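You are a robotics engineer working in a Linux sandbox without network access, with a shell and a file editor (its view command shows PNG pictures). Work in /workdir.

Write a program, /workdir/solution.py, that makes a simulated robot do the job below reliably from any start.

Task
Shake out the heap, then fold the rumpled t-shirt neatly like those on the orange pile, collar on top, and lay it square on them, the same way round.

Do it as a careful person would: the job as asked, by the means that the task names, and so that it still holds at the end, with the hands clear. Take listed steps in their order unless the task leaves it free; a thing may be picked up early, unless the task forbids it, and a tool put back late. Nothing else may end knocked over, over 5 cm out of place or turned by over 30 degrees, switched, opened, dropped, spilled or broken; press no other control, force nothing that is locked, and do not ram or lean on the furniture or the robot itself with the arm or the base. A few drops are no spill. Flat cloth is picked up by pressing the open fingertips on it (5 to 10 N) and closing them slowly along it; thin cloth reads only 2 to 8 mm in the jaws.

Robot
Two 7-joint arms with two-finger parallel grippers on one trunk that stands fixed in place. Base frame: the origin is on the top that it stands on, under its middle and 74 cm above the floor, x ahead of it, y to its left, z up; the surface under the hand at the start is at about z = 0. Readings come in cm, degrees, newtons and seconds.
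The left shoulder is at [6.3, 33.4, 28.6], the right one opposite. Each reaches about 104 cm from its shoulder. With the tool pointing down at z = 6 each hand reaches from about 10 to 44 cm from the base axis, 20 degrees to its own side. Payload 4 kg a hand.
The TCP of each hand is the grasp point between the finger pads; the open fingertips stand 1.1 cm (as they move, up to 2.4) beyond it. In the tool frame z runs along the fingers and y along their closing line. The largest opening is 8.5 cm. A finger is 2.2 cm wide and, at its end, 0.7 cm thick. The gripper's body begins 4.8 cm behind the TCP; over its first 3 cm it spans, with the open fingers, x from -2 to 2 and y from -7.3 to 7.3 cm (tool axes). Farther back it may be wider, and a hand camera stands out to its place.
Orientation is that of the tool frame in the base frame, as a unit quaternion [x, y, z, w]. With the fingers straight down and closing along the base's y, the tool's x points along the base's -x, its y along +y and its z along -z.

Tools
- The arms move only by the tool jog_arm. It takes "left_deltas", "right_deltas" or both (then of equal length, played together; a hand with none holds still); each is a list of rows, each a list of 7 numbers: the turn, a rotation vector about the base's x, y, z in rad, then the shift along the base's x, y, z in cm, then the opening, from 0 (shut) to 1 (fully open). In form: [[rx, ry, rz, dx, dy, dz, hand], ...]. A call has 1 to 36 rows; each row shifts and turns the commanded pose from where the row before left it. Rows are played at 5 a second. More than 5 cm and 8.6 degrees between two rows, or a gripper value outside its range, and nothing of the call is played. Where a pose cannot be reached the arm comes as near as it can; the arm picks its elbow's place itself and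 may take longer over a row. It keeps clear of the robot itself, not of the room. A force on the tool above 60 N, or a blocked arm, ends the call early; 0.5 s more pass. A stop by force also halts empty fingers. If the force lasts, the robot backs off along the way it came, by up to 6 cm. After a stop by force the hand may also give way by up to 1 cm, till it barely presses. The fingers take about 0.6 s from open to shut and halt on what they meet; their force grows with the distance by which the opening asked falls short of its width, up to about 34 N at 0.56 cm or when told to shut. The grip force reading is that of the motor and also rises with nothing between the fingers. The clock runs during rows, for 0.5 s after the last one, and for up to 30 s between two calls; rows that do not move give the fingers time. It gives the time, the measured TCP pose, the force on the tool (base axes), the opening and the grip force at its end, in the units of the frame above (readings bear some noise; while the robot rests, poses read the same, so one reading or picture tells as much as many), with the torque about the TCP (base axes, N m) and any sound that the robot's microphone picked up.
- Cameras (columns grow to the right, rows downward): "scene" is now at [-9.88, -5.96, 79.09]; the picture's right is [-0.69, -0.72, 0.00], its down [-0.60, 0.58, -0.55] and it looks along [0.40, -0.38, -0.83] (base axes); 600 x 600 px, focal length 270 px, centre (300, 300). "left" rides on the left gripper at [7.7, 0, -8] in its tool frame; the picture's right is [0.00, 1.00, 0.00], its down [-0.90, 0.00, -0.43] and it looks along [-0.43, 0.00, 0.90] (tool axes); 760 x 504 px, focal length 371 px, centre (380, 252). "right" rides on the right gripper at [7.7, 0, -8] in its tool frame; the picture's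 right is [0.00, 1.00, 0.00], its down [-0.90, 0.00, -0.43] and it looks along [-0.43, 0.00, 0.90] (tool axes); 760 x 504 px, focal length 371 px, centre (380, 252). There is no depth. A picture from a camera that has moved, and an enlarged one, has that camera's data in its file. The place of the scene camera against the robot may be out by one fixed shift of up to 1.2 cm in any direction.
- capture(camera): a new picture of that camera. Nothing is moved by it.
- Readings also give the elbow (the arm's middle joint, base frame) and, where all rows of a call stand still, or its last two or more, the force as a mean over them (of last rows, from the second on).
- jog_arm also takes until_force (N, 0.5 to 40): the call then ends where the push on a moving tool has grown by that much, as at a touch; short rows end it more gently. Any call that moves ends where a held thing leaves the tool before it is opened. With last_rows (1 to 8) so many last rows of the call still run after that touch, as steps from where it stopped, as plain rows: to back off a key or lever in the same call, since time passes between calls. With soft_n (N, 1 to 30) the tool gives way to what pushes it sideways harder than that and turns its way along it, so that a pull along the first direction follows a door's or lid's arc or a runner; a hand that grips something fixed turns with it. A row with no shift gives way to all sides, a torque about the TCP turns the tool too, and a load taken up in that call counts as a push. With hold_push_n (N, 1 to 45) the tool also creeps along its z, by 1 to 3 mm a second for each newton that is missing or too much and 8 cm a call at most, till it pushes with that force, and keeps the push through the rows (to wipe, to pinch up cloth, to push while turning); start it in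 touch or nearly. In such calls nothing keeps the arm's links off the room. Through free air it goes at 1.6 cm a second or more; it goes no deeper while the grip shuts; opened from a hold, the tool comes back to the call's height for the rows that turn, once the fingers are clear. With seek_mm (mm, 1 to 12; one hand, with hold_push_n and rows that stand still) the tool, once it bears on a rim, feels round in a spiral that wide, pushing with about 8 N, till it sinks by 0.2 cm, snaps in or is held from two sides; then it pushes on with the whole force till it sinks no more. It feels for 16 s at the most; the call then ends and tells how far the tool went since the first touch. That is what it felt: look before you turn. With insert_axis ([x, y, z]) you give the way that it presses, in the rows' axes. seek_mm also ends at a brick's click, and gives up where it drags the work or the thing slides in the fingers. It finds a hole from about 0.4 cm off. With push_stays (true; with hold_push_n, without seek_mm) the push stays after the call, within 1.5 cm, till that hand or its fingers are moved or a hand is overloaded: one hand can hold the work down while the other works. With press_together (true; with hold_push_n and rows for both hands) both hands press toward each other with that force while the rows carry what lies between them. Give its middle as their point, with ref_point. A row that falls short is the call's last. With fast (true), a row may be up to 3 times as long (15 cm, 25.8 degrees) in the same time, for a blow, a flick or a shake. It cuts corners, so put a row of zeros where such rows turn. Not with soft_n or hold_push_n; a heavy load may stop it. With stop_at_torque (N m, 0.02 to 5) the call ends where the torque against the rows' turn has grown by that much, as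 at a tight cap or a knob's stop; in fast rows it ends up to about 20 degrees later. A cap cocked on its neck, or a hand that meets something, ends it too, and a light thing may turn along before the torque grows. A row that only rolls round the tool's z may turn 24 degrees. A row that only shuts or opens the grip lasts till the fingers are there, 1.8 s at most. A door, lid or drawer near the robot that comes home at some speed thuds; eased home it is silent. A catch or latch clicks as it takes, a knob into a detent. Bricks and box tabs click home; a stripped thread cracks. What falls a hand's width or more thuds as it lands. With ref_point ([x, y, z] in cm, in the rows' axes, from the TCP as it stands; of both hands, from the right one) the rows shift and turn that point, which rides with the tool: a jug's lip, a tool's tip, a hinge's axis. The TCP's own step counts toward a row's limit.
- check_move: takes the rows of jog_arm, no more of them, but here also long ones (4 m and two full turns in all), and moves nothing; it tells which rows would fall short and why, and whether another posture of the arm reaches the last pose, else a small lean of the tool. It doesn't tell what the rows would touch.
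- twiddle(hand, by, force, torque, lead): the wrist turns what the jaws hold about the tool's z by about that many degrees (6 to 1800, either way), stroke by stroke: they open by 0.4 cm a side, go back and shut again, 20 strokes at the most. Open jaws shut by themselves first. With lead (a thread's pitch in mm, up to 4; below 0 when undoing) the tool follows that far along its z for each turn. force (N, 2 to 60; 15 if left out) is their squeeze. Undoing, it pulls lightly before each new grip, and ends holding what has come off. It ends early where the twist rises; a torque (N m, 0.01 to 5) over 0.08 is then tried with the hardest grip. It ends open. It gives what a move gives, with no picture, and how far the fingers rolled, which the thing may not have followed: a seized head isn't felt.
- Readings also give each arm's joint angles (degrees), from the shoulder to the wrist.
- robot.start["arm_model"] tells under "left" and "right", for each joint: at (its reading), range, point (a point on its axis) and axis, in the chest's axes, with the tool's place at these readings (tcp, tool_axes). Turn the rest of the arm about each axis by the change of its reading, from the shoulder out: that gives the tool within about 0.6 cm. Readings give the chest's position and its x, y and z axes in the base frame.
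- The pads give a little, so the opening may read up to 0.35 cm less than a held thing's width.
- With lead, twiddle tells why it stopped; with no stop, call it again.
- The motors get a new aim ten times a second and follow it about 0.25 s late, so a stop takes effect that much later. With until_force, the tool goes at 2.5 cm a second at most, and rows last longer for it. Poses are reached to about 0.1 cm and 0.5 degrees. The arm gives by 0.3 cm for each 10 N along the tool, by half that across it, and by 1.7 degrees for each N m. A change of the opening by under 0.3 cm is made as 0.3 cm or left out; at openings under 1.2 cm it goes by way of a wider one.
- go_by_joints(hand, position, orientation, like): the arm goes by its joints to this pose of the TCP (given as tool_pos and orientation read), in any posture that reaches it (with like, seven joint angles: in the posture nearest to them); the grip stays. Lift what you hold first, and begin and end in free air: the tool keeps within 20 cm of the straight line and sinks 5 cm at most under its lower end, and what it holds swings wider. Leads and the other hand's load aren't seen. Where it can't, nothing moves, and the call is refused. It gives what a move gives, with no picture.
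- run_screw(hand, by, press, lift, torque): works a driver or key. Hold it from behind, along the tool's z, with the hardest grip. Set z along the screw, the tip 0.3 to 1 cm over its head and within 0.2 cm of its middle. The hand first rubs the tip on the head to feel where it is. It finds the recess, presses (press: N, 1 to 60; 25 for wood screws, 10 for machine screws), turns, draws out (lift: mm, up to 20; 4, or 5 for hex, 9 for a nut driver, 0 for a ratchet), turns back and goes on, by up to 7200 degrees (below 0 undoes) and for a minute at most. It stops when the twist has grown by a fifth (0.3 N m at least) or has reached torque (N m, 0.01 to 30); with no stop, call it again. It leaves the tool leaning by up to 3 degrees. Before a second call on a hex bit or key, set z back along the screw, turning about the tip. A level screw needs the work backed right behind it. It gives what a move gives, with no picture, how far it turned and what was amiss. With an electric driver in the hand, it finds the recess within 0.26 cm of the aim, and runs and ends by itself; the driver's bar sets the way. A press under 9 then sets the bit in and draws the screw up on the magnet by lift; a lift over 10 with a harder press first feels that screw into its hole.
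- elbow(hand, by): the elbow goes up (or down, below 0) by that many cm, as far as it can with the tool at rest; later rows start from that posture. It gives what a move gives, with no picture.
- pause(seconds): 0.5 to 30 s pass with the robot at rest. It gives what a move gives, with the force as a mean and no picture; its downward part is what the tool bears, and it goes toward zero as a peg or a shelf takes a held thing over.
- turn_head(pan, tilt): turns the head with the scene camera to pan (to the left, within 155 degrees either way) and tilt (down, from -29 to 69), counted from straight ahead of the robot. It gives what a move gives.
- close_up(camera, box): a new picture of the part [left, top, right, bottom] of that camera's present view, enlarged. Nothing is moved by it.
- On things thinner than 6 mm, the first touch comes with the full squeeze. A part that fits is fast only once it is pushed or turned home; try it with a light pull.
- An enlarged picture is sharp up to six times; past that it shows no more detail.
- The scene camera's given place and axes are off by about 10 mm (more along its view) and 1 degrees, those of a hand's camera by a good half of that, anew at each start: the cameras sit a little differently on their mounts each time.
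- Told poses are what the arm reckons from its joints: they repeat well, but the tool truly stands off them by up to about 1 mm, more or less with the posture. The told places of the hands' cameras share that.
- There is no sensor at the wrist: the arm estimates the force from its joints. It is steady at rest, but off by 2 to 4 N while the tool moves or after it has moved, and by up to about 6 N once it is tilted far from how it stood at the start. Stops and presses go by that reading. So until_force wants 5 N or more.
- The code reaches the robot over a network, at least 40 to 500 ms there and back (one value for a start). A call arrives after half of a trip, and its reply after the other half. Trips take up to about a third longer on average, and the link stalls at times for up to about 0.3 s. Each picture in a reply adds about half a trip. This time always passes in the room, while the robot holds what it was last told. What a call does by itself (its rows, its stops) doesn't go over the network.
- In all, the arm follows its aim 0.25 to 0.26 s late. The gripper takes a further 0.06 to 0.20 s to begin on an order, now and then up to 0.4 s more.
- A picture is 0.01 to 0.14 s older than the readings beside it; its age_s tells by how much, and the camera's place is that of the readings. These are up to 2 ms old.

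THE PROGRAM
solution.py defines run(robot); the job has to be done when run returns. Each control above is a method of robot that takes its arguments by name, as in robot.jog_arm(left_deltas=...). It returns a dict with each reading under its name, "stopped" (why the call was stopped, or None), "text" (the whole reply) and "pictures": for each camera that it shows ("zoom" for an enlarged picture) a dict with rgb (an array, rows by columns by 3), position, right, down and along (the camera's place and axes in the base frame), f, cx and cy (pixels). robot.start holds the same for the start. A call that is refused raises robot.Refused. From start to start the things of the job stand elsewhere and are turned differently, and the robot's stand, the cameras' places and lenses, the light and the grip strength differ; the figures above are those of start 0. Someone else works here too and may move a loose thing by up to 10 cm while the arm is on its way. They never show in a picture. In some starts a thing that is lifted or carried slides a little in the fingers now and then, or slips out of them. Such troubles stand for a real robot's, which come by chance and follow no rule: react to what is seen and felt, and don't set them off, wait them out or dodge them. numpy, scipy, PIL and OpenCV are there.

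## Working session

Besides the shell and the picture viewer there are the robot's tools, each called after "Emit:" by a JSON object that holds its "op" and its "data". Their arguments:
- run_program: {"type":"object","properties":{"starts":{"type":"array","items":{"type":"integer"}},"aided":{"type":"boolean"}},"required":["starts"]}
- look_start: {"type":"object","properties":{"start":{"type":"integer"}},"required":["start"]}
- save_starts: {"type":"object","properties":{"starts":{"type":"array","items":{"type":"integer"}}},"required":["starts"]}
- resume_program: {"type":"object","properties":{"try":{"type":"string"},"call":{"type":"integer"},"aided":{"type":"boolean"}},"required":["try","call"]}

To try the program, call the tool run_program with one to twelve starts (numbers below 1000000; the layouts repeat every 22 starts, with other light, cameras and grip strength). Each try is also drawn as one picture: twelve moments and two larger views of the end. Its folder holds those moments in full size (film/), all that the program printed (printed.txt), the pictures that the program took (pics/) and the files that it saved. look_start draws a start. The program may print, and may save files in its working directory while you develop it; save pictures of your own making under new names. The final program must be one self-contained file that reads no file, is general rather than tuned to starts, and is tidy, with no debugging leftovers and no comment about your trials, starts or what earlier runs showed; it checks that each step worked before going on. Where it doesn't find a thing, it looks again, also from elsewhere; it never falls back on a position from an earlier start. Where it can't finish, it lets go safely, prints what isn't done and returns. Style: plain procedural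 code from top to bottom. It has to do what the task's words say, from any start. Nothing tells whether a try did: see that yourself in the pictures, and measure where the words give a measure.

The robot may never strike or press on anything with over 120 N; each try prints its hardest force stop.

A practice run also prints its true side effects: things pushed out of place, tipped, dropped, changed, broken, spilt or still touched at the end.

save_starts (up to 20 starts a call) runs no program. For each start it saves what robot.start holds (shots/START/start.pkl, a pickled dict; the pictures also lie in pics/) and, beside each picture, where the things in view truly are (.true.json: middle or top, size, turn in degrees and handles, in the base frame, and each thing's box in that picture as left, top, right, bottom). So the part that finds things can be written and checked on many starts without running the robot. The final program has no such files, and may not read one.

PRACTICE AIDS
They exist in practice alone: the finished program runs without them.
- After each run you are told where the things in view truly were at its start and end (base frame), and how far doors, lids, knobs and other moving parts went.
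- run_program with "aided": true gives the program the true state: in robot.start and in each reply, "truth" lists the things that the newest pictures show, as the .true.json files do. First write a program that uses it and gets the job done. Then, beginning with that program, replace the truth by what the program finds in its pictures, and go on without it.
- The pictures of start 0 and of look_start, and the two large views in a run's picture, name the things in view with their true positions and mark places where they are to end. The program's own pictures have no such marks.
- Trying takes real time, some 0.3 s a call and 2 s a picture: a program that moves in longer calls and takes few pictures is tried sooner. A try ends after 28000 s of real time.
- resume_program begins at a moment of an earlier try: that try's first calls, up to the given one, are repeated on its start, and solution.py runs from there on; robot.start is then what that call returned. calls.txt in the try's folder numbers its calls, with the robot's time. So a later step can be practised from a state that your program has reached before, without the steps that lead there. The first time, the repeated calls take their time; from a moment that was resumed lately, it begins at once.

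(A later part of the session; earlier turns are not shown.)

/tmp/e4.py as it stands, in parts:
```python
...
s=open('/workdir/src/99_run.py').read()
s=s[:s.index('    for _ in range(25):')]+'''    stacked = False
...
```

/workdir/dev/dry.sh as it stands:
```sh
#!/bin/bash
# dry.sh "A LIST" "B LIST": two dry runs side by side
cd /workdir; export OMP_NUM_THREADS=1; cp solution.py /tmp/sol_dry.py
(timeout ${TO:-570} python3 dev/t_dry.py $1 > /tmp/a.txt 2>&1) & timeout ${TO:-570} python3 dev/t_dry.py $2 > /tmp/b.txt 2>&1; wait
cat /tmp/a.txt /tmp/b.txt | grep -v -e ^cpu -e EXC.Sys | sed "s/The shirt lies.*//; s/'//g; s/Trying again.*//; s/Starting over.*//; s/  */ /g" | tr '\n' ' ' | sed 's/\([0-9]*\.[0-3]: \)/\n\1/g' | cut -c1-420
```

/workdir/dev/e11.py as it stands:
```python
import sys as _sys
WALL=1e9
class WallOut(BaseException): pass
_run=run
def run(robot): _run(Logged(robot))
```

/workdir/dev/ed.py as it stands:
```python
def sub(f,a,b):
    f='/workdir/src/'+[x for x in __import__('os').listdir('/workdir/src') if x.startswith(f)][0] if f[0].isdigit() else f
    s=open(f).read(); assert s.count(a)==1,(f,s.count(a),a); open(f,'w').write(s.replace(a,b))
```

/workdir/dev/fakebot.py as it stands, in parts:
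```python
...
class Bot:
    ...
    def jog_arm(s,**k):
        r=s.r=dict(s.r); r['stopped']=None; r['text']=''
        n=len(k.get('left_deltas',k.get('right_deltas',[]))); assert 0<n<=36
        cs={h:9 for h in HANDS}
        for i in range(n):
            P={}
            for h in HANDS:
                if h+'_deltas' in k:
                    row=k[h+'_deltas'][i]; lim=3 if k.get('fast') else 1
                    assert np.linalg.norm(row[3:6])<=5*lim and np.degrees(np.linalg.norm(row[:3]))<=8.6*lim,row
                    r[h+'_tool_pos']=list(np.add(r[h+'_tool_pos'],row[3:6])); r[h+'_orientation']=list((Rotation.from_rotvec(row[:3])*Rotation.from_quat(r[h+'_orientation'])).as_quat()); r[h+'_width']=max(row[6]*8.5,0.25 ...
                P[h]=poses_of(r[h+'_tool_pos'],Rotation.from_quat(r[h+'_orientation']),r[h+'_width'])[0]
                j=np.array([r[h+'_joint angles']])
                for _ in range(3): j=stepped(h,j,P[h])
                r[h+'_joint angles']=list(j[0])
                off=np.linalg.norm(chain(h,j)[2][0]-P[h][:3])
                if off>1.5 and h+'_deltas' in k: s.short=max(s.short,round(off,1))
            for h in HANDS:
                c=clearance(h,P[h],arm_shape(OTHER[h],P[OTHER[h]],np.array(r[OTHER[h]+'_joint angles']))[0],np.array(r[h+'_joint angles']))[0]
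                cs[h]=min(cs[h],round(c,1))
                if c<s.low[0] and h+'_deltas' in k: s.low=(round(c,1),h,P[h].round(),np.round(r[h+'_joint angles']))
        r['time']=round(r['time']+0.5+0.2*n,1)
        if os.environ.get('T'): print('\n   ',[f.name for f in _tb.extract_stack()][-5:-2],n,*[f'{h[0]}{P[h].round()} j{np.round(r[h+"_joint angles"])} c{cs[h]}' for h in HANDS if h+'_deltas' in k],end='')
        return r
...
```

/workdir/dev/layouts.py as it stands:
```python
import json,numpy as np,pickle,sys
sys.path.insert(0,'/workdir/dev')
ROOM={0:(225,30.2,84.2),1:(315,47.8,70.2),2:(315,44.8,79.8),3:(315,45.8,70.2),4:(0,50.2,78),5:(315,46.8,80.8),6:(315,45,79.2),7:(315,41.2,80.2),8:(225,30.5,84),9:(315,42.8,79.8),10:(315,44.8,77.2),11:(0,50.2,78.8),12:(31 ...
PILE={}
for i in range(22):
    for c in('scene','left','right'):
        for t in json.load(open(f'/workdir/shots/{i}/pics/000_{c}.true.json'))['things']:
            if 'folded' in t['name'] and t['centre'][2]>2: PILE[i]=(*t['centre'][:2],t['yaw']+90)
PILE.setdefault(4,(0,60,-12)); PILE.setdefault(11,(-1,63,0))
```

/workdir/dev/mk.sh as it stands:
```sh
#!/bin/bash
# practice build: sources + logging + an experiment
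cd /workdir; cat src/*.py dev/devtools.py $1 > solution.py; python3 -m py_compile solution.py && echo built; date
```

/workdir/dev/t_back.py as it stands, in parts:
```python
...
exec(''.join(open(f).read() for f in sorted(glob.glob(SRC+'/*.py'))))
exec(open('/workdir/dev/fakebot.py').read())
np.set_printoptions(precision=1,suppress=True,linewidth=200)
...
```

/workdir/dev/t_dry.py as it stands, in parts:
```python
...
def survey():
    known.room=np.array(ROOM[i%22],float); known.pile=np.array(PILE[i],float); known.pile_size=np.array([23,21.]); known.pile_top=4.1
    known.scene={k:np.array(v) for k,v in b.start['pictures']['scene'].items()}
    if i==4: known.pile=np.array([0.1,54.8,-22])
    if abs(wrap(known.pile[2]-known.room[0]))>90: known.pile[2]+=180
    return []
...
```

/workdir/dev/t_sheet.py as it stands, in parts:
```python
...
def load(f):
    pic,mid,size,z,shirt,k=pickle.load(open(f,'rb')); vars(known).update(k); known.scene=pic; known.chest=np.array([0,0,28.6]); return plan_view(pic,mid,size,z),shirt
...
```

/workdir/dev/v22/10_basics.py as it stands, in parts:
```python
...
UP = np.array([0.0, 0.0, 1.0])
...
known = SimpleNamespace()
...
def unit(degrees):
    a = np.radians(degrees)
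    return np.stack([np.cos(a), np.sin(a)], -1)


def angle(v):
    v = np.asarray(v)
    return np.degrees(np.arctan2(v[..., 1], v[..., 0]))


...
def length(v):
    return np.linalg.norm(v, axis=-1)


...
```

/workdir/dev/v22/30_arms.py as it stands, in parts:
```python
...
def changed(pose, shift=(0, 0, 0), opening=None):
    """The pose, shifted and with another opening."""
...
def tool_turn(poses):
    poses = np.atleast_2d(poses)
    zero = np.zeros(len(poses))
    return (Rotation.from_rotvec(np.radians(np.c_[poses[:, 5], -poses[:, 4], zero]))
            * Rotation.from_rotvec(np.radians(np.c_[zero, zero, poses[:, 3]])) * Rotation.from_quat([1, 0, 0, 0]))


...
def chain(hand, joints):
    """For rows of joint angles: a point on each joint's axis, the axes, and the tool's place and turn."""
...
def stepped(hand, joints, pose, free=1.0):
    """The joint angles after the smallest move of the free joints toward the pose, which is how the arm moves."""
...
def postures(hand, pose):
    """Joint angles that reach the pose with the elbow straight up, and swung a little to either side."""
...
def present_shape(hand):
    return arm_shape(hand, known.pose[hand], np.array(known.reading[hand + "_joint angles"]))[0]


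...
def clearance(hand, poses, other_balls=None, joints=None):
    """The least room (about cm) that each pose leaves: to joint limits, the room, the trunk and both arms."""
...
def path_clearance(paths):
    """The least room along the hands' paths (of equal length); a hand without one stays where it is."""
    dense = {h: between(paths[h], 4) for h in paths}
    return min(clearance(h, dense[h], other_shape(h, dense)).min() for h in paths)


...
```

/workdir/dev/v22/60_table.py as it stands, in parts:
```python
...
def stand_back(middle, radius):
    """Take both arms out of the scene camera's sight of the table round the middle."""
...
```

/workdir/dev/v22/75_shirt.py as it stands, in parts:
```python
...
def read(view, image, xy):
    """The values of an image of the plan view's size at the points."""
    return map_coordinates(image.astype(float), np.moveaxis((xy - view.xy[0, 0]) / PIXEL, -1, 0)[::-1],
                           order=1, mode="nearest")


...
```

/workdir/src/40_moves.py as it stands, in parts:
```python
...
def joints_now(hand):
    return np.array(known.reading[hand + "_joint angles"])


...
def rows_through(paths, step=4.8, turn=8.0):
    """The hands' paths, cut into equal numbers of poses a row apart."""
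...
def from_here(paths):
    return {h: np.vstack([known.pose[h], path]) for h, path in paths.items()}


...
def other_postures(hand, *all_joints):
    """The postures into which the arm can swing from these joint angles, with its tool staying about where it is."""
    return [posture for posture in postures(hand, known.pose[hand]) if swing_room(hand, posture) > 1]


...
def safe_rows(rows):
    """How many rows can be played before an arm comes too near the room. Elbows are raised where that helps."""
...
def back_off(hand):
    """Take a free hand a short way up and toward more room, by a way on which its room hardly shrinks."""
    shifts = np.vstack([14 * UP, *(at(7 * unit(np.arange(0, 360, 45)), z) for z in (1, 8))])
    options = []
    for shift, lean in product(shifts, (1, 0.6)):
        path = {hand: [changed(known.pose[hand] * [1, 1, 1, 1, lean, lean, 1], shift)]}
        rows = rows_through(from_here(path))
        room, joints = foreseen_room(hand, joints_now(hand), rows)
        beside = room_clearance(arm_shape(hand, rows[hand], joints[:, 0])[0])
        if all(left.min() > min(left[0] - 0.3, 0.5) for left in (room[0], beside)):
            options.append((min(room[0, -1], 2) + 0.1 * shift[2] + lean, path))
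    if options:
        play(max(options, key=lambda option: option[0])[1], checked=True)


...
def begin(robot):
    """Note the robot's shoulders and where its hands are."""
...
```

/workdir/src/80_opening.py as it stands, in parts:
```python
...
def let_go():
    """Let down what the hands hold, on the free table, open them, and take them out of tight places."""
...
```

```bash
cd /workdir; tail -4 /tmp/old.txt; d=runs/022_start113; sed -n '484,520p' $d/calls.txt | tr '\n' ';'; echo; ls $d/film; cat $d/pics/487_zoom.json; grep -n "def approach" -A24 src/*.py; grep -n "def stand_back" -A24 src/*.py; grep -n "def halving_points" -A14 src/*.py
```

```text
28 0.6 [51. -3.  9. 61.  0.  0.] [ 64.  55.  58.  85. -49.  67.  63.] ['ok'] low 0.4 end 3.9
29 -0.3 [47. -9.  8. 75. 10. -4.] [ 81.  70.  90. 108. -72.  73. 101.] ['no clear', 'no clear', 'no clear', 'no clear'] low -3.1 end -2.3
30 -0.5 [ 27. -18.  11.  29.   4.  -9.] [  8.  25. -50. 133.  42.  44. -61.] ['ok'] low 4.8 end 7.5
/workdir/dev/v22 29 of 30
484 1310.9 s elbow;485 1312.6 s jog_arm;486 1316.6 s jog_arm;487 1321.7 s jog_arm;488 1326.6 s jog_arm;489 1329.4 s jog_arm;490 1330.2 s elbow;491 1332.6 s jog_arm;492 1337.2 s jog_arm;493 1343.6 s jog_arm;494 1348.4 s jog_arm;495 1350.4 s jog_arm;496 1351.2 s elbow;497 1354.0 s jog_arm;498 1357.4 s jog_arm;499 1363.0 s jog_arm;500 1369.2 s jog_arm;501 1371.8 s jog_arm;502 1372.6 s elbow;503 1373.5 s elbow;504 1376.3 s jog_arm;505 1380.4 s jog_arm;506 1386.0 s jog_arm;507 1393.7 s jog_arm;508 1396.5 s jog_arm;509 1397.4 s elbow;510 1400.3 s jog_arm;511 1405.4 s jog_arm;512 1411.4 s jog_arm;513 1419.5 s jog_arm;514 1421.1 s elbow;515 1423.5 s jog_arm;516 1427.5 s jog_arm;517 1434.2 s jog_arm;518 1438.6 s jog_arm;519 1440.9 s jog_arm;520 1441.8 s elbow;
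00_0s.png
01_74s.png
02_142s.png
03_236s.png
04_378s.png
05_592s.png
06_905s.png
07_1117s.png
08_1386s.png
09_1720s.png
10_2239s.png
11_2671s.png
{"position": [-8.83, 0.66, 77.92], "right": [0.0911, -0.9958, 0.0], "down": [-0.9031, -0.0826, -0.4213], "along": [0.4196, 0.0384, -0.9069], "f": 611.3, "cx": 310.1, "cy": 311.2, "age_s": 0.016}src/70_grips.py:11:def approach(paths, poses):
src/70_grips.py-12-    """Bring the hands over the poses, with their elbows ready for the paths."""
src/70_grips.py-13-    above = {}
src/70_grips.py-14-    for hand, pose in poses.items():
src/70_grips.py-15-        shifts = at(np.vstack([[0, 0], 4 * unit(np.arange(0, 360, 45))]), 8)
src/70_grips.py-16-        options = changed(np.tile(pose, (len(shifts), 1)), shifts)
src/70_grips.py-17-        beside = other_shape(hand, {**poses, **above}) if len(poses) == 2 else None
src/70_grips.py-18-        above[hand] = options[np.argmin(strain(clearance(hand, options, beside)) + 0.3 * length(shifts[:, :2]))]
src/70_grips.py-19-        if len(poses) == 1:
src/70_grips.py-20-            make_way(hand, np.vstack([above[hand], paths[hand]]))
src/70_grips.py-21-    travel(above)
src/70_grips.py-22-    ready_elbows(paths)
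src/70_grips.py-23-
src/70_grips.py-24-
src/70_grips.py-25-def release(hands, onward=(0, 0)):
src/70_grips.py-26-    """Open the fingers, brush the held cloth on by that much (for all hands or each), and take them out of it."""
src/70_grips.py-27-    options = []
src/70_grips.py-28-    for part, rise in ((1, 0.3), (1, 3), (0.5, 0.3), (0.5, 3), (0, 0.3), (0, 3)) if hands else ():
src/70_grips.py-29-        paths = {}
src/70_grips.py-30-        for hand, brush in zip(hands, np.broadcast_to(onward, (len(hands), 2))):
src/70_grips.py-31-            _, across, along = tool_turn(known.pose[hand]).as_matrix()[0].T
src/70_grips.py-32-            pose = changed(known.pose[hand], abs(across[2]) * PINCH_OPENING / 2 * UP, PINCH_OPENING)
src/70_grips.py-33-            brushed = changed(pose, part * at(brush, 0))
src/70_grips.py-34-            paths[hand] = [pose, pose, brushed, changed(brushed, 7 * normed(rise * UP - along))]
src/70_grips.py-35-        rows = rows_through(from_here(paths))
src/60_table.py:172:def stand_back(middle, radius):
src/60_table.py-173-    """Take both arms out of the scene camera's sight of the table round the middle."""
src/60_table.py-174-    spots = at(middle[:2] + covered(radius * unit(np.arange(0, 360, 45))), 0)
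src/60_table.py-175-    spots = spots[table_room(spots) > 0]
src/60_table.py-176-    rights = resting_poses("right", [[36, 55, 22, 35, 0, 0, 0]], spots)
src/60_table.py-177-    lefts = resting_poses("left", rights[0], spots)
src/60_table.py-178-    travel(*({"left": left, "right": right} for left, right in zip(lefts, rights)))
src/60_table.py-179-
src/60_table.py-180-
src/60_table.py-181-def watch(middle, size, z):
src/60_table.py-182-    """A plan view round the middle from the scene camera, with both arms out of its sight."""
src/60_table.py-183-    stand_back(middle, 0.4 * size)
src/60_table.py-184-    return plan_view(scene_picture(at(middle[:2] + 0.5 * size * unit(np.arange(0, 360, 30)), z)), middle, size, z)
src/60_table.py-185-
src/60_table.py-186-
src/60_table.py-187-def print_height(pics, middle):
src/60_table.py-188-    """The height at which the other pictures agree with the first on the print round the middle; else None."""
src/60_table.py-189-    heights = np.arange(0.6, 10, 0.2)
src/60_table.py-190-    agreement = np.zeros(len(heights))
src/60_table.py-191-    for i, z in enumerate(heights):
src/60_table.py-192-        first, *others = [plan_view(pic, middle, 13, z) for pic in pics]
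src/60_table.py-193-        for view in others:
src/60_table.py-194-            both = first.seen & view.seen
src/60_table.py-195-            if both.mean() > 0.3:
src/60_table.py-196-                likeness = np.corrcoef(*(redness(v.rgb)[both] for v in (first, view)))[0, 1]
src/85_folding.py:56:def halving_points(grips=SHOULDER_GRIPS, size=SHIRT_LENGTH):
src/85_folding.py-57-    """The paths that fold the shoulders onto the hem."""
src/85_folding.py-58-    return joined(at(grips, 0), over(grips, np.c_[grips[:, 0], [size / 2 - 0.5] * 2], 2.5))
src/85_folding.py-59-
src/85_folding.py-60-
src/85_folding.py-61-def stacking_points(ys=SHOULDER_GRIPS[:, 0], size=SHIRT_LENGTH / 2 + 1):
src/85_folding.py-62-    """The paths, in the pile's frame, that lay the folded shirt on it, collar first, as it hangs by its last fold."""
src/85_folding.py-63-    end, drop = size / 2 - 0.2, size - FOLD_INSET + 0.2
src/85_folding.py-64-    way = (-1, drop + 4), (-1, drop + 1.2), (1.5, drop - 2.5), (0.57 * drop, 0.52 * drop), (0.86 * drop, 5), (drop, 2)
src/85_folding.py-65-    return np.array([[[end - back, y, known.pile_top + z] for back, z in way] for y in ys])
src/85_folding.py-66-
src/85_folding.py-67-
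src/85_folding.py-68-def pinch_cost(pair, first_hand, frame, outward, slack):
src/85_folding.py-69-    """The planned cost of a pair of paths in the frame, which start with a pinch."""
src/85_folding.py-70-    return plan_strokes(in_hands(pair, first_hand, frame), frame[2] + outward, slack)[0]
```

View /workdir/runs/022_start113/film.png

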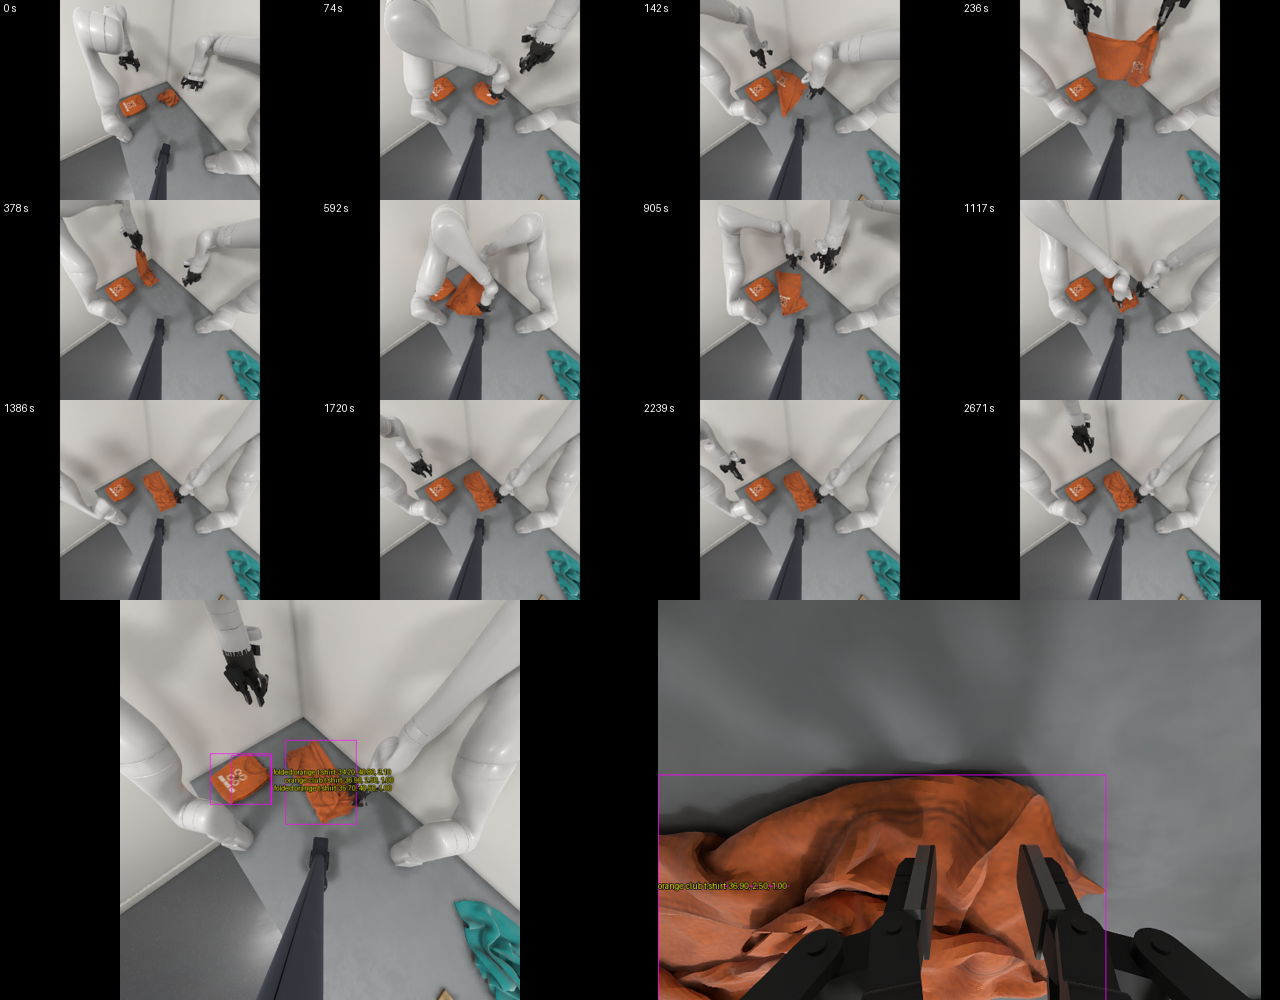

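```bash
cd /workdir; cat > dev/t_back2.py <<'E'
import sys,glob,time,pickle,os; sys.path.insert(0,'/workdir/dev')
from layouts import ROOM,PILE
SRC=sys.argv[1]
exec(''.join(open(f).read() for f in sorted(glob.glob(SRC+'/*.py'))))
exec(open('/workdir/dev/fakebot.py').read())
np.set_printoptions(precision=1,suppress=True,linewidth=200)
log=dbg=keep=snap=lambda *a,**k:None
class Stiff(Bot):
    def elbow(s,hand,by): return s.r
i=3; h='right'
def setup(pose=None,j=None):
    b=Stiff(i); begin(b); known.room=np.array(ROOM[i],float)
    known.scene={k:np.array(v) for k,v in b.start['pictures']['scene'].items()}
    if pose is not None: put(b,pose,j)
    return b
def put(b,pose,j):
    b.r=dict(b.r); b.r[h+'_tool_pos']=list(pose[:3]); b.r[h+'_orientation']=list(tool_turn(pose).as_quat()[0]); b.r[h+'_width']=3.5; b.r[h+'_joint angles']=list(j)
    known.reading=b.r; known.pose[h]=pose.copy(); other_postures.cache_clear()
if sys.argv[2]=='find':
    rng=np.random.default_rng(0); b=setup(); found=[]; t0=time.time(); n=0
    while time.time()-t0<60 and len(found)<14:
        xy=np.array([rng.uniform(17,32),rng.uniform(-20,-6)]); hd=angle(xy-known.shoulder[h][:2])
        pose=np.array([*xy,rng.uniform(7,11),hd+rng.uniform(-165,165),*(rng.uniform(0,45)*unit(rng.uniform(60,260))),3.5])
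        if path_clearance({h:[pose,changed(pose,14*UP)]})<0: continue
        j=postures(h,pose)
        if not len(j): continue
        j=j[:1].copy(); tw=rng.choice([-1,1])*rng.uniform(30,100)
        for k in range(20):
            j[0,2]+=np.clip(tw-j[0,2],-6,6); j=stepped(h,j,pose,np.arange(7)!=2)
        if length(chain(h,j)[2][0]-pose[:3])>0.3: continue
        c=clearance(h,pose,present_shape('left'),j)[0]
        if not -3<c<1.5: continue
        put(b,pose,j[0]); n+=1
        try: safe_rows(rows_through(from_here({h:[changed(pose,14*UP)]})))
        except Failed: found.append((pose,j[0]))
    print(n,len(found)); pickle.dump(found,open('/tmp/jam.pkl','wb')); sys.exit()
for pose,j in pickle.load(open('/tmp/jam.pkl','rb')):
    b=setup(pose,j); c=clearance(h,pose,present_shape('left'),j)[0]; out=[]
    for k in range(3):
        try:
            stand_back(np.array([36.9,2.5,0]),30); out.append('ok'); break
        except Failed as e:
            out.append(str(e)[:8]); let_go()
    print(round(c,1),pose.round()[:6],j.round(),out,'low',b.low[0],'end',round(clearance(h,known.pose[h],present_shape('left'),joints_now(h))[0],1),flush=True)
E
export OMP_NUM_THREADS=1; python3 dev/t_back2.py /workdir/dev/v22 find; (timeout 170 python3 dev/t_back2.py /workdir/dev/v22 t > /tmp/old.txt 2>&1 &) ; timeout 170 python3 dev/t_back2.py /workdir/src t > /tmp/new.txt 2>&1; sleep 5; cat /tmp/old.txt; echo; cat /tmp/new.txt
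```

```text
298 14
Traceback (most recent call last):
  File "/workdir/dev/t_back2.py", line 41, in <module>
    stand_back(np.array([36.9,2.5,0]),30); out.append('ok'); break
    ~~~~~~~~~~^^^^^^^^^^^^^^^^^^^^^^^^^^^
  File "<string>", line 1073, in stand_back
  File "<string>", line 938, in table_room
  File "<string>", line 332, in pile_distance
  File "<string>", line 75, in within
TypeError: 'NoneType' object is not subscriptable

Traceback (most recent call last):
  File "/workdir/dev/t_back2.py", line 41, in <module>
    stand_back(np.array([36.9,2.5,0]),30); out.append('ok'); break
    ~~~~~~~~~~^^^^^^^^^^^^^^^^^^^^^^^^^^^
  File "<string>", line 1087, in stand_back
  File "<string>", line 952, in table_room
  File "<string>", line 332, in pile_distance
  File "<string>", line 75, in within
TypeError: 'NoneType' object is not subscriptable
```

```bash
cd /workdir; python3 - <<'E'
exec(open('/workdir/dev/ed.py').read())
sub('dev/t_back2.py',"    if pose is not None: put","    known.pile=np.array(PILE[i],float); known.pile_size=np.array([23,21.]); known.pile_top=4.1\n    if pose is not None: put")
E
export OMP_NUM_THREADS=1; (timeout 200 python3 dev/t_back2.py /workdir/dev/v22 t > /tmp/old.txt 2>&1 &) ; timeout 200 python3 dev/t_back2.py /workdir/src t > /tmp/new.txt 2>&1; while pgrep -f t_back2 >/dev/null; do sleep 1; done; cat /tmp/old.txt; echo; cat /tmp/new.txt
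```

```text
-1.7 [ 17. -13.   8. 216. -12. -38.] [ 28.  66. -66. 109.  41.  87.  98.] ['ok'] low -1.7 end 7.5
-1.1 [19. -6. 11. 10. -5. -0.] [ 16.  34. -61. 127.  37.  43. -92.] ['ok'] low 5.6 end 8.1
0.4 [20. -7.  9. 85.  0.  1.] [ 20.  33. -57. 131.  47.  39. -27.] ['ok'] low 4.9 end 8.1
-1.5 [ 20.  -7.  10. 118.   4.   8.] [ 14.  32. -66. 137.  62.  35. -10.] ['ok'] low 3.3 end 8.2
-2.3 [ 21.  -6.  11. 154.  -1.   4.] [ 12.  33. -63. 130.  47.  39.  46.] ['ok'] low -1.9 end 1.3
-2.7 [ 25. -10.   8. 188.   2.  13.] [  6.  29. -48. 140.  63.  16.  80.] ['ok'] low -1.1 end 8.6
-1.0 [26. -6.  8. 71. -0. -0.] [ 18.  36. -50. 124.  43.  40. -27.] ['ok'] low -1.3 end 4.2
-2.0 [ 17. -11.  11. 124.  -6.  -6.] [ 14.  35. -64. 130.  37.  48.  20.] ['ok'] low -1.7 end 6.0
-1.1 [ 19. -17.   8.   3.  -8. -38.] [  27.   58.  -59.  116.   40.   81. -111.] ['an arm w', 'an arm w', 'an arm w'] low 4.8 end -1.1
-0.7 [ 20.  -7.   9. -20.   1.  10.] [  14.   30.  -59.  139.   59.   27. -140.] ['ok'] low 3.1 end 4.0
0.7 [21. -7.  9. 77. -3.  3.] [ 19.  31. -50. 131.  37.  32. -19.] ['ok'] low 5.1 end 8.1
0.3 [18. -6.  8. 64.  0.  1.] [ 22.  37. -61. 133.  54.  40. -60.] ['ok'] low 4.5 end 8.1
-2.7 [ 21. -11.   9. 107.  -0.   0.] [ 11.  34. -59. 135.  50.  38.  -2.] ['ok'] low -2.1 end 5.1
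0.4 [19. -9.  8.  9. -2. -6.] [  23.   37.  -56.  130.   46.   45. -104.] ['ok'] low 5.2 end 8.1

-1.7 [ 17. -13.   8. 216. -12. -38.] [ 28.  66. -66. 109.  41.  87.  98.] ['ok'] low -1.7 end 7.5
-1.1 [19. -6. 11. 10. -5. -0.] [ 16.  34. -61. 127.  37.  43. -92.] ['ok'] low 5.6 end 8.1
0.4 [20. -7.  9. 85.  0.  1.] [ 20.  33. -57. 131.  47.  39. -27.] ['ok'] low 4.9 end 8.1
-1.5 [ 20.  -7.  10. 118.   4.   8.] [ 14.  32. -66. 137.  62.  35. -10.] ['ok'] low 3.3 end 8.2
-2.3 [ 21.  -6.  11. 154.  -1.   4.] [ 12.  33. -63. 130.  47.  39.  46.] ['ok'] low -1.9 end 1.3
-2.7 [ 25. -10.   8. 188.   2.  13.] [  6.  29. -48. 140.  63.  16.  80.] ['ok'] low -1.1 end 8.6
-1.0 [26. -6.  8. 71. -0. -0.] [ 18.  36. -50. 124.  43.  40. -27.] ['ok'] low -1.3 end 4.2
-2.0 [ 17. -11.  11. 124.  -6.  -6.] [ 14.  35. -64. 130.  37.  48.  20.] ['ok'] low -1.7 end 6.0
-1.1 [ 19. -17.   8.   3.  -8. -38.] [  27.   58.  -59.  116.   40.   81. -111.] ['ok'] low -0.1 end 8.1
-0.7 [ 20.  -7.   9. -20.   1.  10.] [  14.   30.  -59.  139.   59.   27. -140.] ['ok'] low 3.1 end 4.0
0.7 [21. -7.  9. 77. -3.  3.] [ 19.  31. -50. 131.  37.  32. -19.] ['ok'] low 5.1 end 8.1
0.3 [18. -6.  8. 64.  0.  1.] [ 22.  37. -61. 133.  54.  40. -60.] ['ok'] low 4.5 end 8.1
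-2.7 [ 21. -11.   9. 107.  -0.   0.] [ 11.  34. -59. 135.  50.  38.  -2.] ['ok'] low -2.1 end 5.1
0.4 [19. -9.  8.  9. -2. -6.] [  23.   37.  -56.  130.   46.   45. -104.] ['ok'] low 5.2 end 8.1
```

```bash
cd /workdir; python3 - <<'E'
exec(open('/workdir/dev/ed.py').read())
sub('40',"for z in (1, 8))])","for z in (3, 9))])")
sub('dev/t_back2.py',"rng.uniform(0,45)*unit(rng.uniform(60,260))","rng.uniform(20,45)*unit(rng.uniform(200,300))")
sub('dev/t_back2.py',"rng.uniform(17,32),rng.uniform(-20,-6)","rng.uniform(17,28),rng.uniform(-22,-10)")
E
export OMP_NUM_THREADS=1; python3 dev/t_back2.py /workdir/dev/v22 find; (timeout 200 python3 dev/t_back2.py /workdir/dev/v22 t > /tmp/old.txt 2>&1 &) ; timeout 200 python3 dev/t_back2.py /workdir/src t > /tmp/new.txt 2>&1; while pgrep -f t_back2.py >/dev/null; do sleep 1; [ $((++n)) -gt 60 ] && break; done; cat /tmp/old.txt; echo; cat /tmp/new.txt
```

```text
102 14
-2.4 [ 23. -12.   9. -19.   6. -30.] [  26.   62.  -74.  116.   55.   91. -149.] ['an arm w', 'an arm w', 'an arm w'] low 4.4 end -2.4
-2.8 [ 18. -19.  10. 162.   6. -29.] [ 25.  59. -79. 130.  50.  85.  20.] ['ok'] low -2.6 end 4.0
-0.7 [ 21. -16.  10.   5.   9. -19.] [  23.   43.  -67.  132.   53.   67. -124.] ['ok'] low 4.6 end 8.1
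-2.7 [ 21. -14.  11. 113.  10. -27.] [ 27.  71. -90. 123.  57. 103. -36.] ['an arm w', 'an arm w', 'an arm w'] low 4.8 end -2.7
-2.1 [ 23. -13.   7. -10.  10. -28.] [  27.   66.  -75.  120.   60.   92. -147.] ['an arm w', 'an arm w', 'an arm w'] low 4.8 end -2.1
-1.0 [ 20. -11.   7. 100. -11. -17.] [ 23.  46. -52. 119.  35.  58.   2.] ['ok'] low 0.1 end 6.8
-1.2 [ 20. -13.   8.  29.   8. -23.] [  27.   59.  -75.  124.   57.   83. -108.] ['an arm w', 'an arm w', 'an arm w'] low 4.8 end -1.2
-2.4 [ 22. -19.   9. 115.  13. -34.] [ 27.  68. -80. 126.  56.  99. -32.] ['an arm w', 'an arm w', 'an arm w'] low 4.8 end -2.4
-0.2 [ 19. -22.   9. 134.   9. -23.] [ 24.  43. -67. 140.  53.  65.  -1.] ['ok'] low 2.9 end 8.2
-2.9 [ 22. -20.   9.  -9.   3. -26.] [  19.   45.  -60.  130.   50.   67. -126.] ['ok'] low -2.4 end -1.3

-2.4 [ 23. -12.   9. -19.   6. -30.] [  26.   62.  -74.  116.   55.   91. -149.] ['ok'] low -0.5 end 4.0
-2.8 [ 18. -19.  10. 162.   6. -29.] [ 25.  59. -79. 130.  50.  85.  20.] ['ok'] low -2.6 end 4.0
-0.7 [ 21. -16.  10.   5.   9. -19.] [  23.   43.  -67.  132.   53.   67. -124.] ['ok'] low 4.6 end 8.1
-2.7 [ 21. -14.  11. 113.  10. -27.] [ 27.  71. -90. 123.  57. 103. -36.] ['ok'] low -1.7 end 8.2
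-2.1 [ 23. -13.   7. -10.  10. -28.] [  27.   66.  -75.  120.   60.   92. -147.] ['ok'] low -1.1 end 8.1
-1.0 [ 20. -11.   7. 100. -11. -17.] [ 23.  46. -52. 119.  35.  58.   2.] ['ok'] low 0.1 end 6.8
-1.2 [ 20. -13.   8.  29.   8. -23.] [  27.   59.  -75.  124.   57.   83. -108.] ['ok'] low -0.5 end 8.1
-2.4 [ 22. -19.   9. 115.  13. -34.] [ 27.  68. -80. 126.  56.  99. -32.] ['ok'] low -0.7 end 8.2
-0.2 [ 19. -22.   9. 134.   9. -23.] [ 24.  43. -67. 140.  53.  65.  -1.] ['ok'] low 2.9 end 8.2
-2.9 [ 22. -20.   9.  -9.   3. -26.] [  19.   45.  -60.  130.   50.   67. -126.] ['ok'] low -2.4 end -1.3
-0.9 [ 22. -13.  10.  -2.  12. -23.] [  27.   57.  -76.  124.   57.   86. -140.] ['ok'] low -0.2 end 8.1
-2.7 [ 25. -18.   9.  35.  12. -28.] [ 23.  53. -68. 128.  57.  82. -96.] ['ok'] low -1.1 end 8.1
-0.8 [ 23. -11.   7. 166.  -3. -30.] [ 27.  57. -59. 110.  46.  80.  53.] ['ok'] low 6.2 end 8.2
-1.0 [ 25. -20.   8.  67.  17. -36.] [ 28.  64. -69. 128.  60.  93. -77.] ['ok'] low 0.5 end 8.1
```

```bash
cd /workdir; pkill -f t_back2.py; bash dev/mk.sh dev/e11.py; TO=270 bash dev/dry.sh "3.1 13.0" "4.0 8.0"; python3 dev/strip.py /workdir/solution.py; python3 -m py_compile solution.py && echo ok; diff /tmp/tested_v1.py solution.py
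```

```text
built

3.1: spread 22+19 sw22 ll | take 18 | Z1r 138 [56. -1. 60.] True | B 395 | ! wall right 1.5 | ! wall right 0.8 | SHORT 2.1 | S 193 | SHORT 1.7 | ! move 23 | DONE  
13.0: spread 16+28 sw0 rr | take 12 | Z1r 165 [60. 5. 58.] False | take 20 | Z1r 91 [61. 5. 60.] True | B 9 | S 21 | ! move 22 | DONE  
4.0: spread 71+87 sw22 rr | take 32 | Z1l 447 [ 19. 17. 180.] False | take 22 | Z1l 274 [ 19. 17. 180.] True | B 24 | S 38 | ! push 32 left [ 0.1 54.8 -22. ] -> [21.6 50.2] [-15.8 58.2 1.8 -22. 4.6 -1.9 8.5] [ 8.1 53.2 1.9 -22. 18.5 -7.5 8.5] | ! move 164 | DONE ! push 47 left [ 21.6 50.2 -22. ] -> [ 0.1 54.8] [ 37.6 46.8 1.8 158. -9.3 3.7 8.5] [ 13.8 51.8 2. 158. -27.8 11.2 8.5] | DONE  
8.0: spread 25+38 sw22 rl | SHORT 1.5 | take 27 | Z-1r 94 [ 14. -26. 330.] True | B 7 | S 21 | ! move 11 | DONE  
unused {'run'}
2208 lines; long: []
ok
727a728,742
> def back_off(hand):
>     """Take a free hand a short way up and toward more room, by a way on which its room hardly shrinks."""
>     shifts = np.vstack([14 * UP, *(at(7 * unit(np.arange(0, 360, 45)), z) for z in (3, 9))])
>     options = []
>     for shift, lean in product(shifts, (1, 0.6)):
>         path = {hand: [changed(known.pose[hand] * [1, 1, 1, 1, lean, lean, 1], shift)]}
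>         rows = rows_through(from_here(path))
>         room, joints = foreseen_room(hand, joints_now(hand), rows)
>         beside = room_clearance(arm_shape(hand, rows[hand], joints[:, 0])[0])
>         if all(left.min() > min(left[0] - 0.3, 0.5) for left in (room[0], beside)):
>             options.append((min(room[0, -1], 2) + 0.1 * shift[2] + lean, path))
>     if options:
>         play(max(options, key=lambda option: option[0])[1], checked=True)
> 
> 
733,735c748,749
<         higher = {hand: [changed(known.pose[hand], 14 * UP)]}
<         if known.pose[hand][6] and known.pose[hand][2] < 25 and path_clearance(from_here(higher)) > 0:
<             play(higher)
---
>         if known.pose[hand][6] and known.pose[hand][2] < 25:
>             back_off(hand)
1722c1736
<     """Let down what the hands hold, on the free table, and open them."""
---
>     """Let down what the hands hold, on the free table, open them, and take them out of tight places."""
1730a1745,1747
>     for hand in HANDS:
>         if clearance(hand, known.pose[hand], present_shape(OTHER[hand]), joints_now(hand))[0] < 1:
>             back_off(hand)
2094c2111
< TIME_LIMIT = 13200  # seconds of real time, after which the folding is not begun anew
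---
> TIME_LIMIT = 22000  # seconds of real time, after which the folding is not begun anew
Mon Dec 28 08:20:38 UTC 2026
```

```bash
cd /workdir; head -32 solution.py; grep -nE "\blog\(|\bdbg\(|\bsnap\(|[^_.a-z]open\(|truth|pickle|imwrite|\.save\(|TODO|trial|layout" solution.py; echo "--- comments"; grep -nE "#" solution.py | grep -viE "^[0-9]+:# -----" | cut -c1-150; python3 - <<'E'
import importlib.util
s=importlib.util.spec_from_file_location('solution','/workdir/solution.py'); m=importlib.util.module_from_spec(s); s.loader.exec_module(m); print('imports fine', callable(m.run), m.TIME_LIMIT)
E
for n in 106 107 114 115 116; do echo "== $n"; sort runs/022_start$n/printed.txt | uniq -c | cut -c1-130; done
```

```text
"""Shake out a rumpled t-shirt, fold it like those on the pile, and lay it square on them.

1. Find the walls, the pile and the heap.
2. Shake the shirt out, and spread it between both hands until one of its sides lies free.
3. Hang it by that side, lay it face down, and fold that side over; then the other side; then the shoulders.
4. Lift it by the last fold and lay it on the pile, collar on top and the same way round.

Each step is checked in a picture or by the fingers' opening. One that failed is done again, or the shirt is
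shaken out anew. Lengths are in cm and angles in degrees.
"""
import time
from functools import cache as remembered
from itertools import islice, product
from types import SimpleNamespace

import cv2
import numpy as np
from scipy.ndimage import distance_transform_edt, map_coordinates
from scipy.optimize import least_squares
from scipy.spatial.transform import Rotation
from scipy.stats import theilslopes

HANDS = ("left", "right")
OTHER = {"left": "right", "right": "left"}
SIGNS = {"left": 1, "right": -1}
UP = np.array([0.0, 0.0, 1.0])

# What the program knows so far: the robot, its last reading, the room, the pile and the cameras' mounts.
known = SimpleNamespace()


class Failed(Exception):
129:    return np.where(hidden, np.nan, np.log(light + 5)).astype(np.float32)
--- comments
28:# What the program knows so far: the robot, its last reading, the room, the pile and the cameras' mounts.
204:# A pose is [x, y, z, yaw, lean x, lean y, opening]: yaw is the heading of the hand's camera side, the lean is
205:# how far (degrees) and which way the fingers point off straight down, and the opening is in cm.
209:JOINT_MARGIN = 2.0  # degrees kept from each joint's limits
210:# Balls (x, y, z, radius) in the tool's frame that cover the hand; the first four open with the fingers.
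216:ELBOW_DRIFT = np.r_[np.zeros(len(HAND_BALLS)), 1.0, 2.0, 3.0, 1.0]  # more room for an elbow that is not known
360:    # An elbow drifts most when it stands upright over its shoulder.
787:PIXEL = 0.25  # cm, in plan views
789:CAMERA_SIGHT = np.array([-0.2, 0.0, 0.98])  # the middle of what the fingers leave free of a hand camera's view
918:# Resting hands: how far they are out from the shoulder, how high, and how far they lean outward.
920:WRIST_STRAIGHT = 44, 22, 30  # from here a wrist that has turned over can turn back
1136:    grain = 0.03 * np.random.default_rng(0).random(grid.shape[:2], np.float32)  # a blank area would match anything
1186:INSET = 3.3  # cm from the cloth's edge to where the fingers meet in a pinch
1187:CARRY = 6  # the number of points from a pinch to where the cloth hangs
1318:# In the shirt's own frame the hem lies along x and the collar toward y.
1322:SIDE_CORNERS = HALF_OUTLINE[[0, 3]]  # the hem's corner and the sleeve's tip
1324:HALF_WIDTH, SHIRT_LENGTH = 10.6, 47.0  # with both sides folded
1325:END_INSET = 2.4  # cm from the folded sides to where the hands hold an end
1326:FOLD_INSET = 3.0  # and from the last fold
1447:        notch = -reach_along(points, span * np.linspace(0.15, 0.85, 15))  # the armpit, which is nearer to the sleeve
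1534:# Spread between a corner of its hem (at +x) and the far sleeve, the shirt lies as a sheet that is folded once.
1538:THIN = 0.56  # cm; a pinch that reads more has caught several layers
1539:SHEET_GRIPS = np.array([[24.5, 0], [8, 29]])  # at the hem's corner and the sleeve of its free side
1751:# The shirt is folded face down: one side, then the other, then the shoulders onto the hem. It goes to the pile by
1752:# that last fold. A pair of paths has the hem's before the sleeve's, or that toward the shirt's +x before the other.
1858:    # Where the open side first touches the table.
1864:        astray = np.array([[-1.2 * side, -1.2], [-1.2 * side, 0]])  # room for a shirt that lands a little off
2111:TIME_LIMIT = 22000  # seconds of real time, after which the folding is not begun anew
2112:HEAD_START = 2500  # so much earlier, the shirt is no longer taken back off the pile
2177:    troubles = Failed, robot.Refused, ValueError, cv2.error  # the last two: a picture with nothing in it to measure
imports fine True 22000
== 106
      3 Starting over: the first fold is not neat.
      1 The shirt lies folded on the pile.
      1 Trying again: the shirt slipped from the fingers.
== 107
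      1 It is too late to start over.
      1 Not done: the shirt is not neatly on the pile.
      2 Starting over: the first fold is not neat.
      2 Starting over: the shirt does not lie neatly and square on the pile.
      1 Starting over: the shirt slipped from the fingers.
      1 Trying again: the fingers did not shut on cloth.
      2 Trying again: the shirt slipped from the fingers.
      1 Trying again: the shirt's tip was not caught.
== 114
      1 Starting over: a hand was held up on its way.
      2 Starting over: the first fold is not neat.
      1 The shirt lies folded on the pile.
      4 Trying again: a hand was held up on its way.
== 115
      3 Starting over: the first fold is not neat.
      2 Starting over: the shirt is not folded like those on the pile.
      1 The shirt lies folded on the pile.
      2 Trying again: an arm would come too near something.
      1 Trying again: the shirt slipped from the fingers.
      2 Trying again: the shirt's tip was not caught.
== 116
      1 It is too late to start over.
      1 Not done: the shirt is not neatly on the pile.
      1 Starting over: a hand was held up with the shirt in it.
      1 Starting over: the fingers did not shut on cloth.
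      3 Starting over: the first fold is not neat.
      3 Starting over: the shirt does not lie neatly and square on the pile.
      1 Trying again: an arm would come too near something.
      2 Trying again: the fingers did not shut on cloth.
      1 Trying again: the shirt slipped from the fingers.
```

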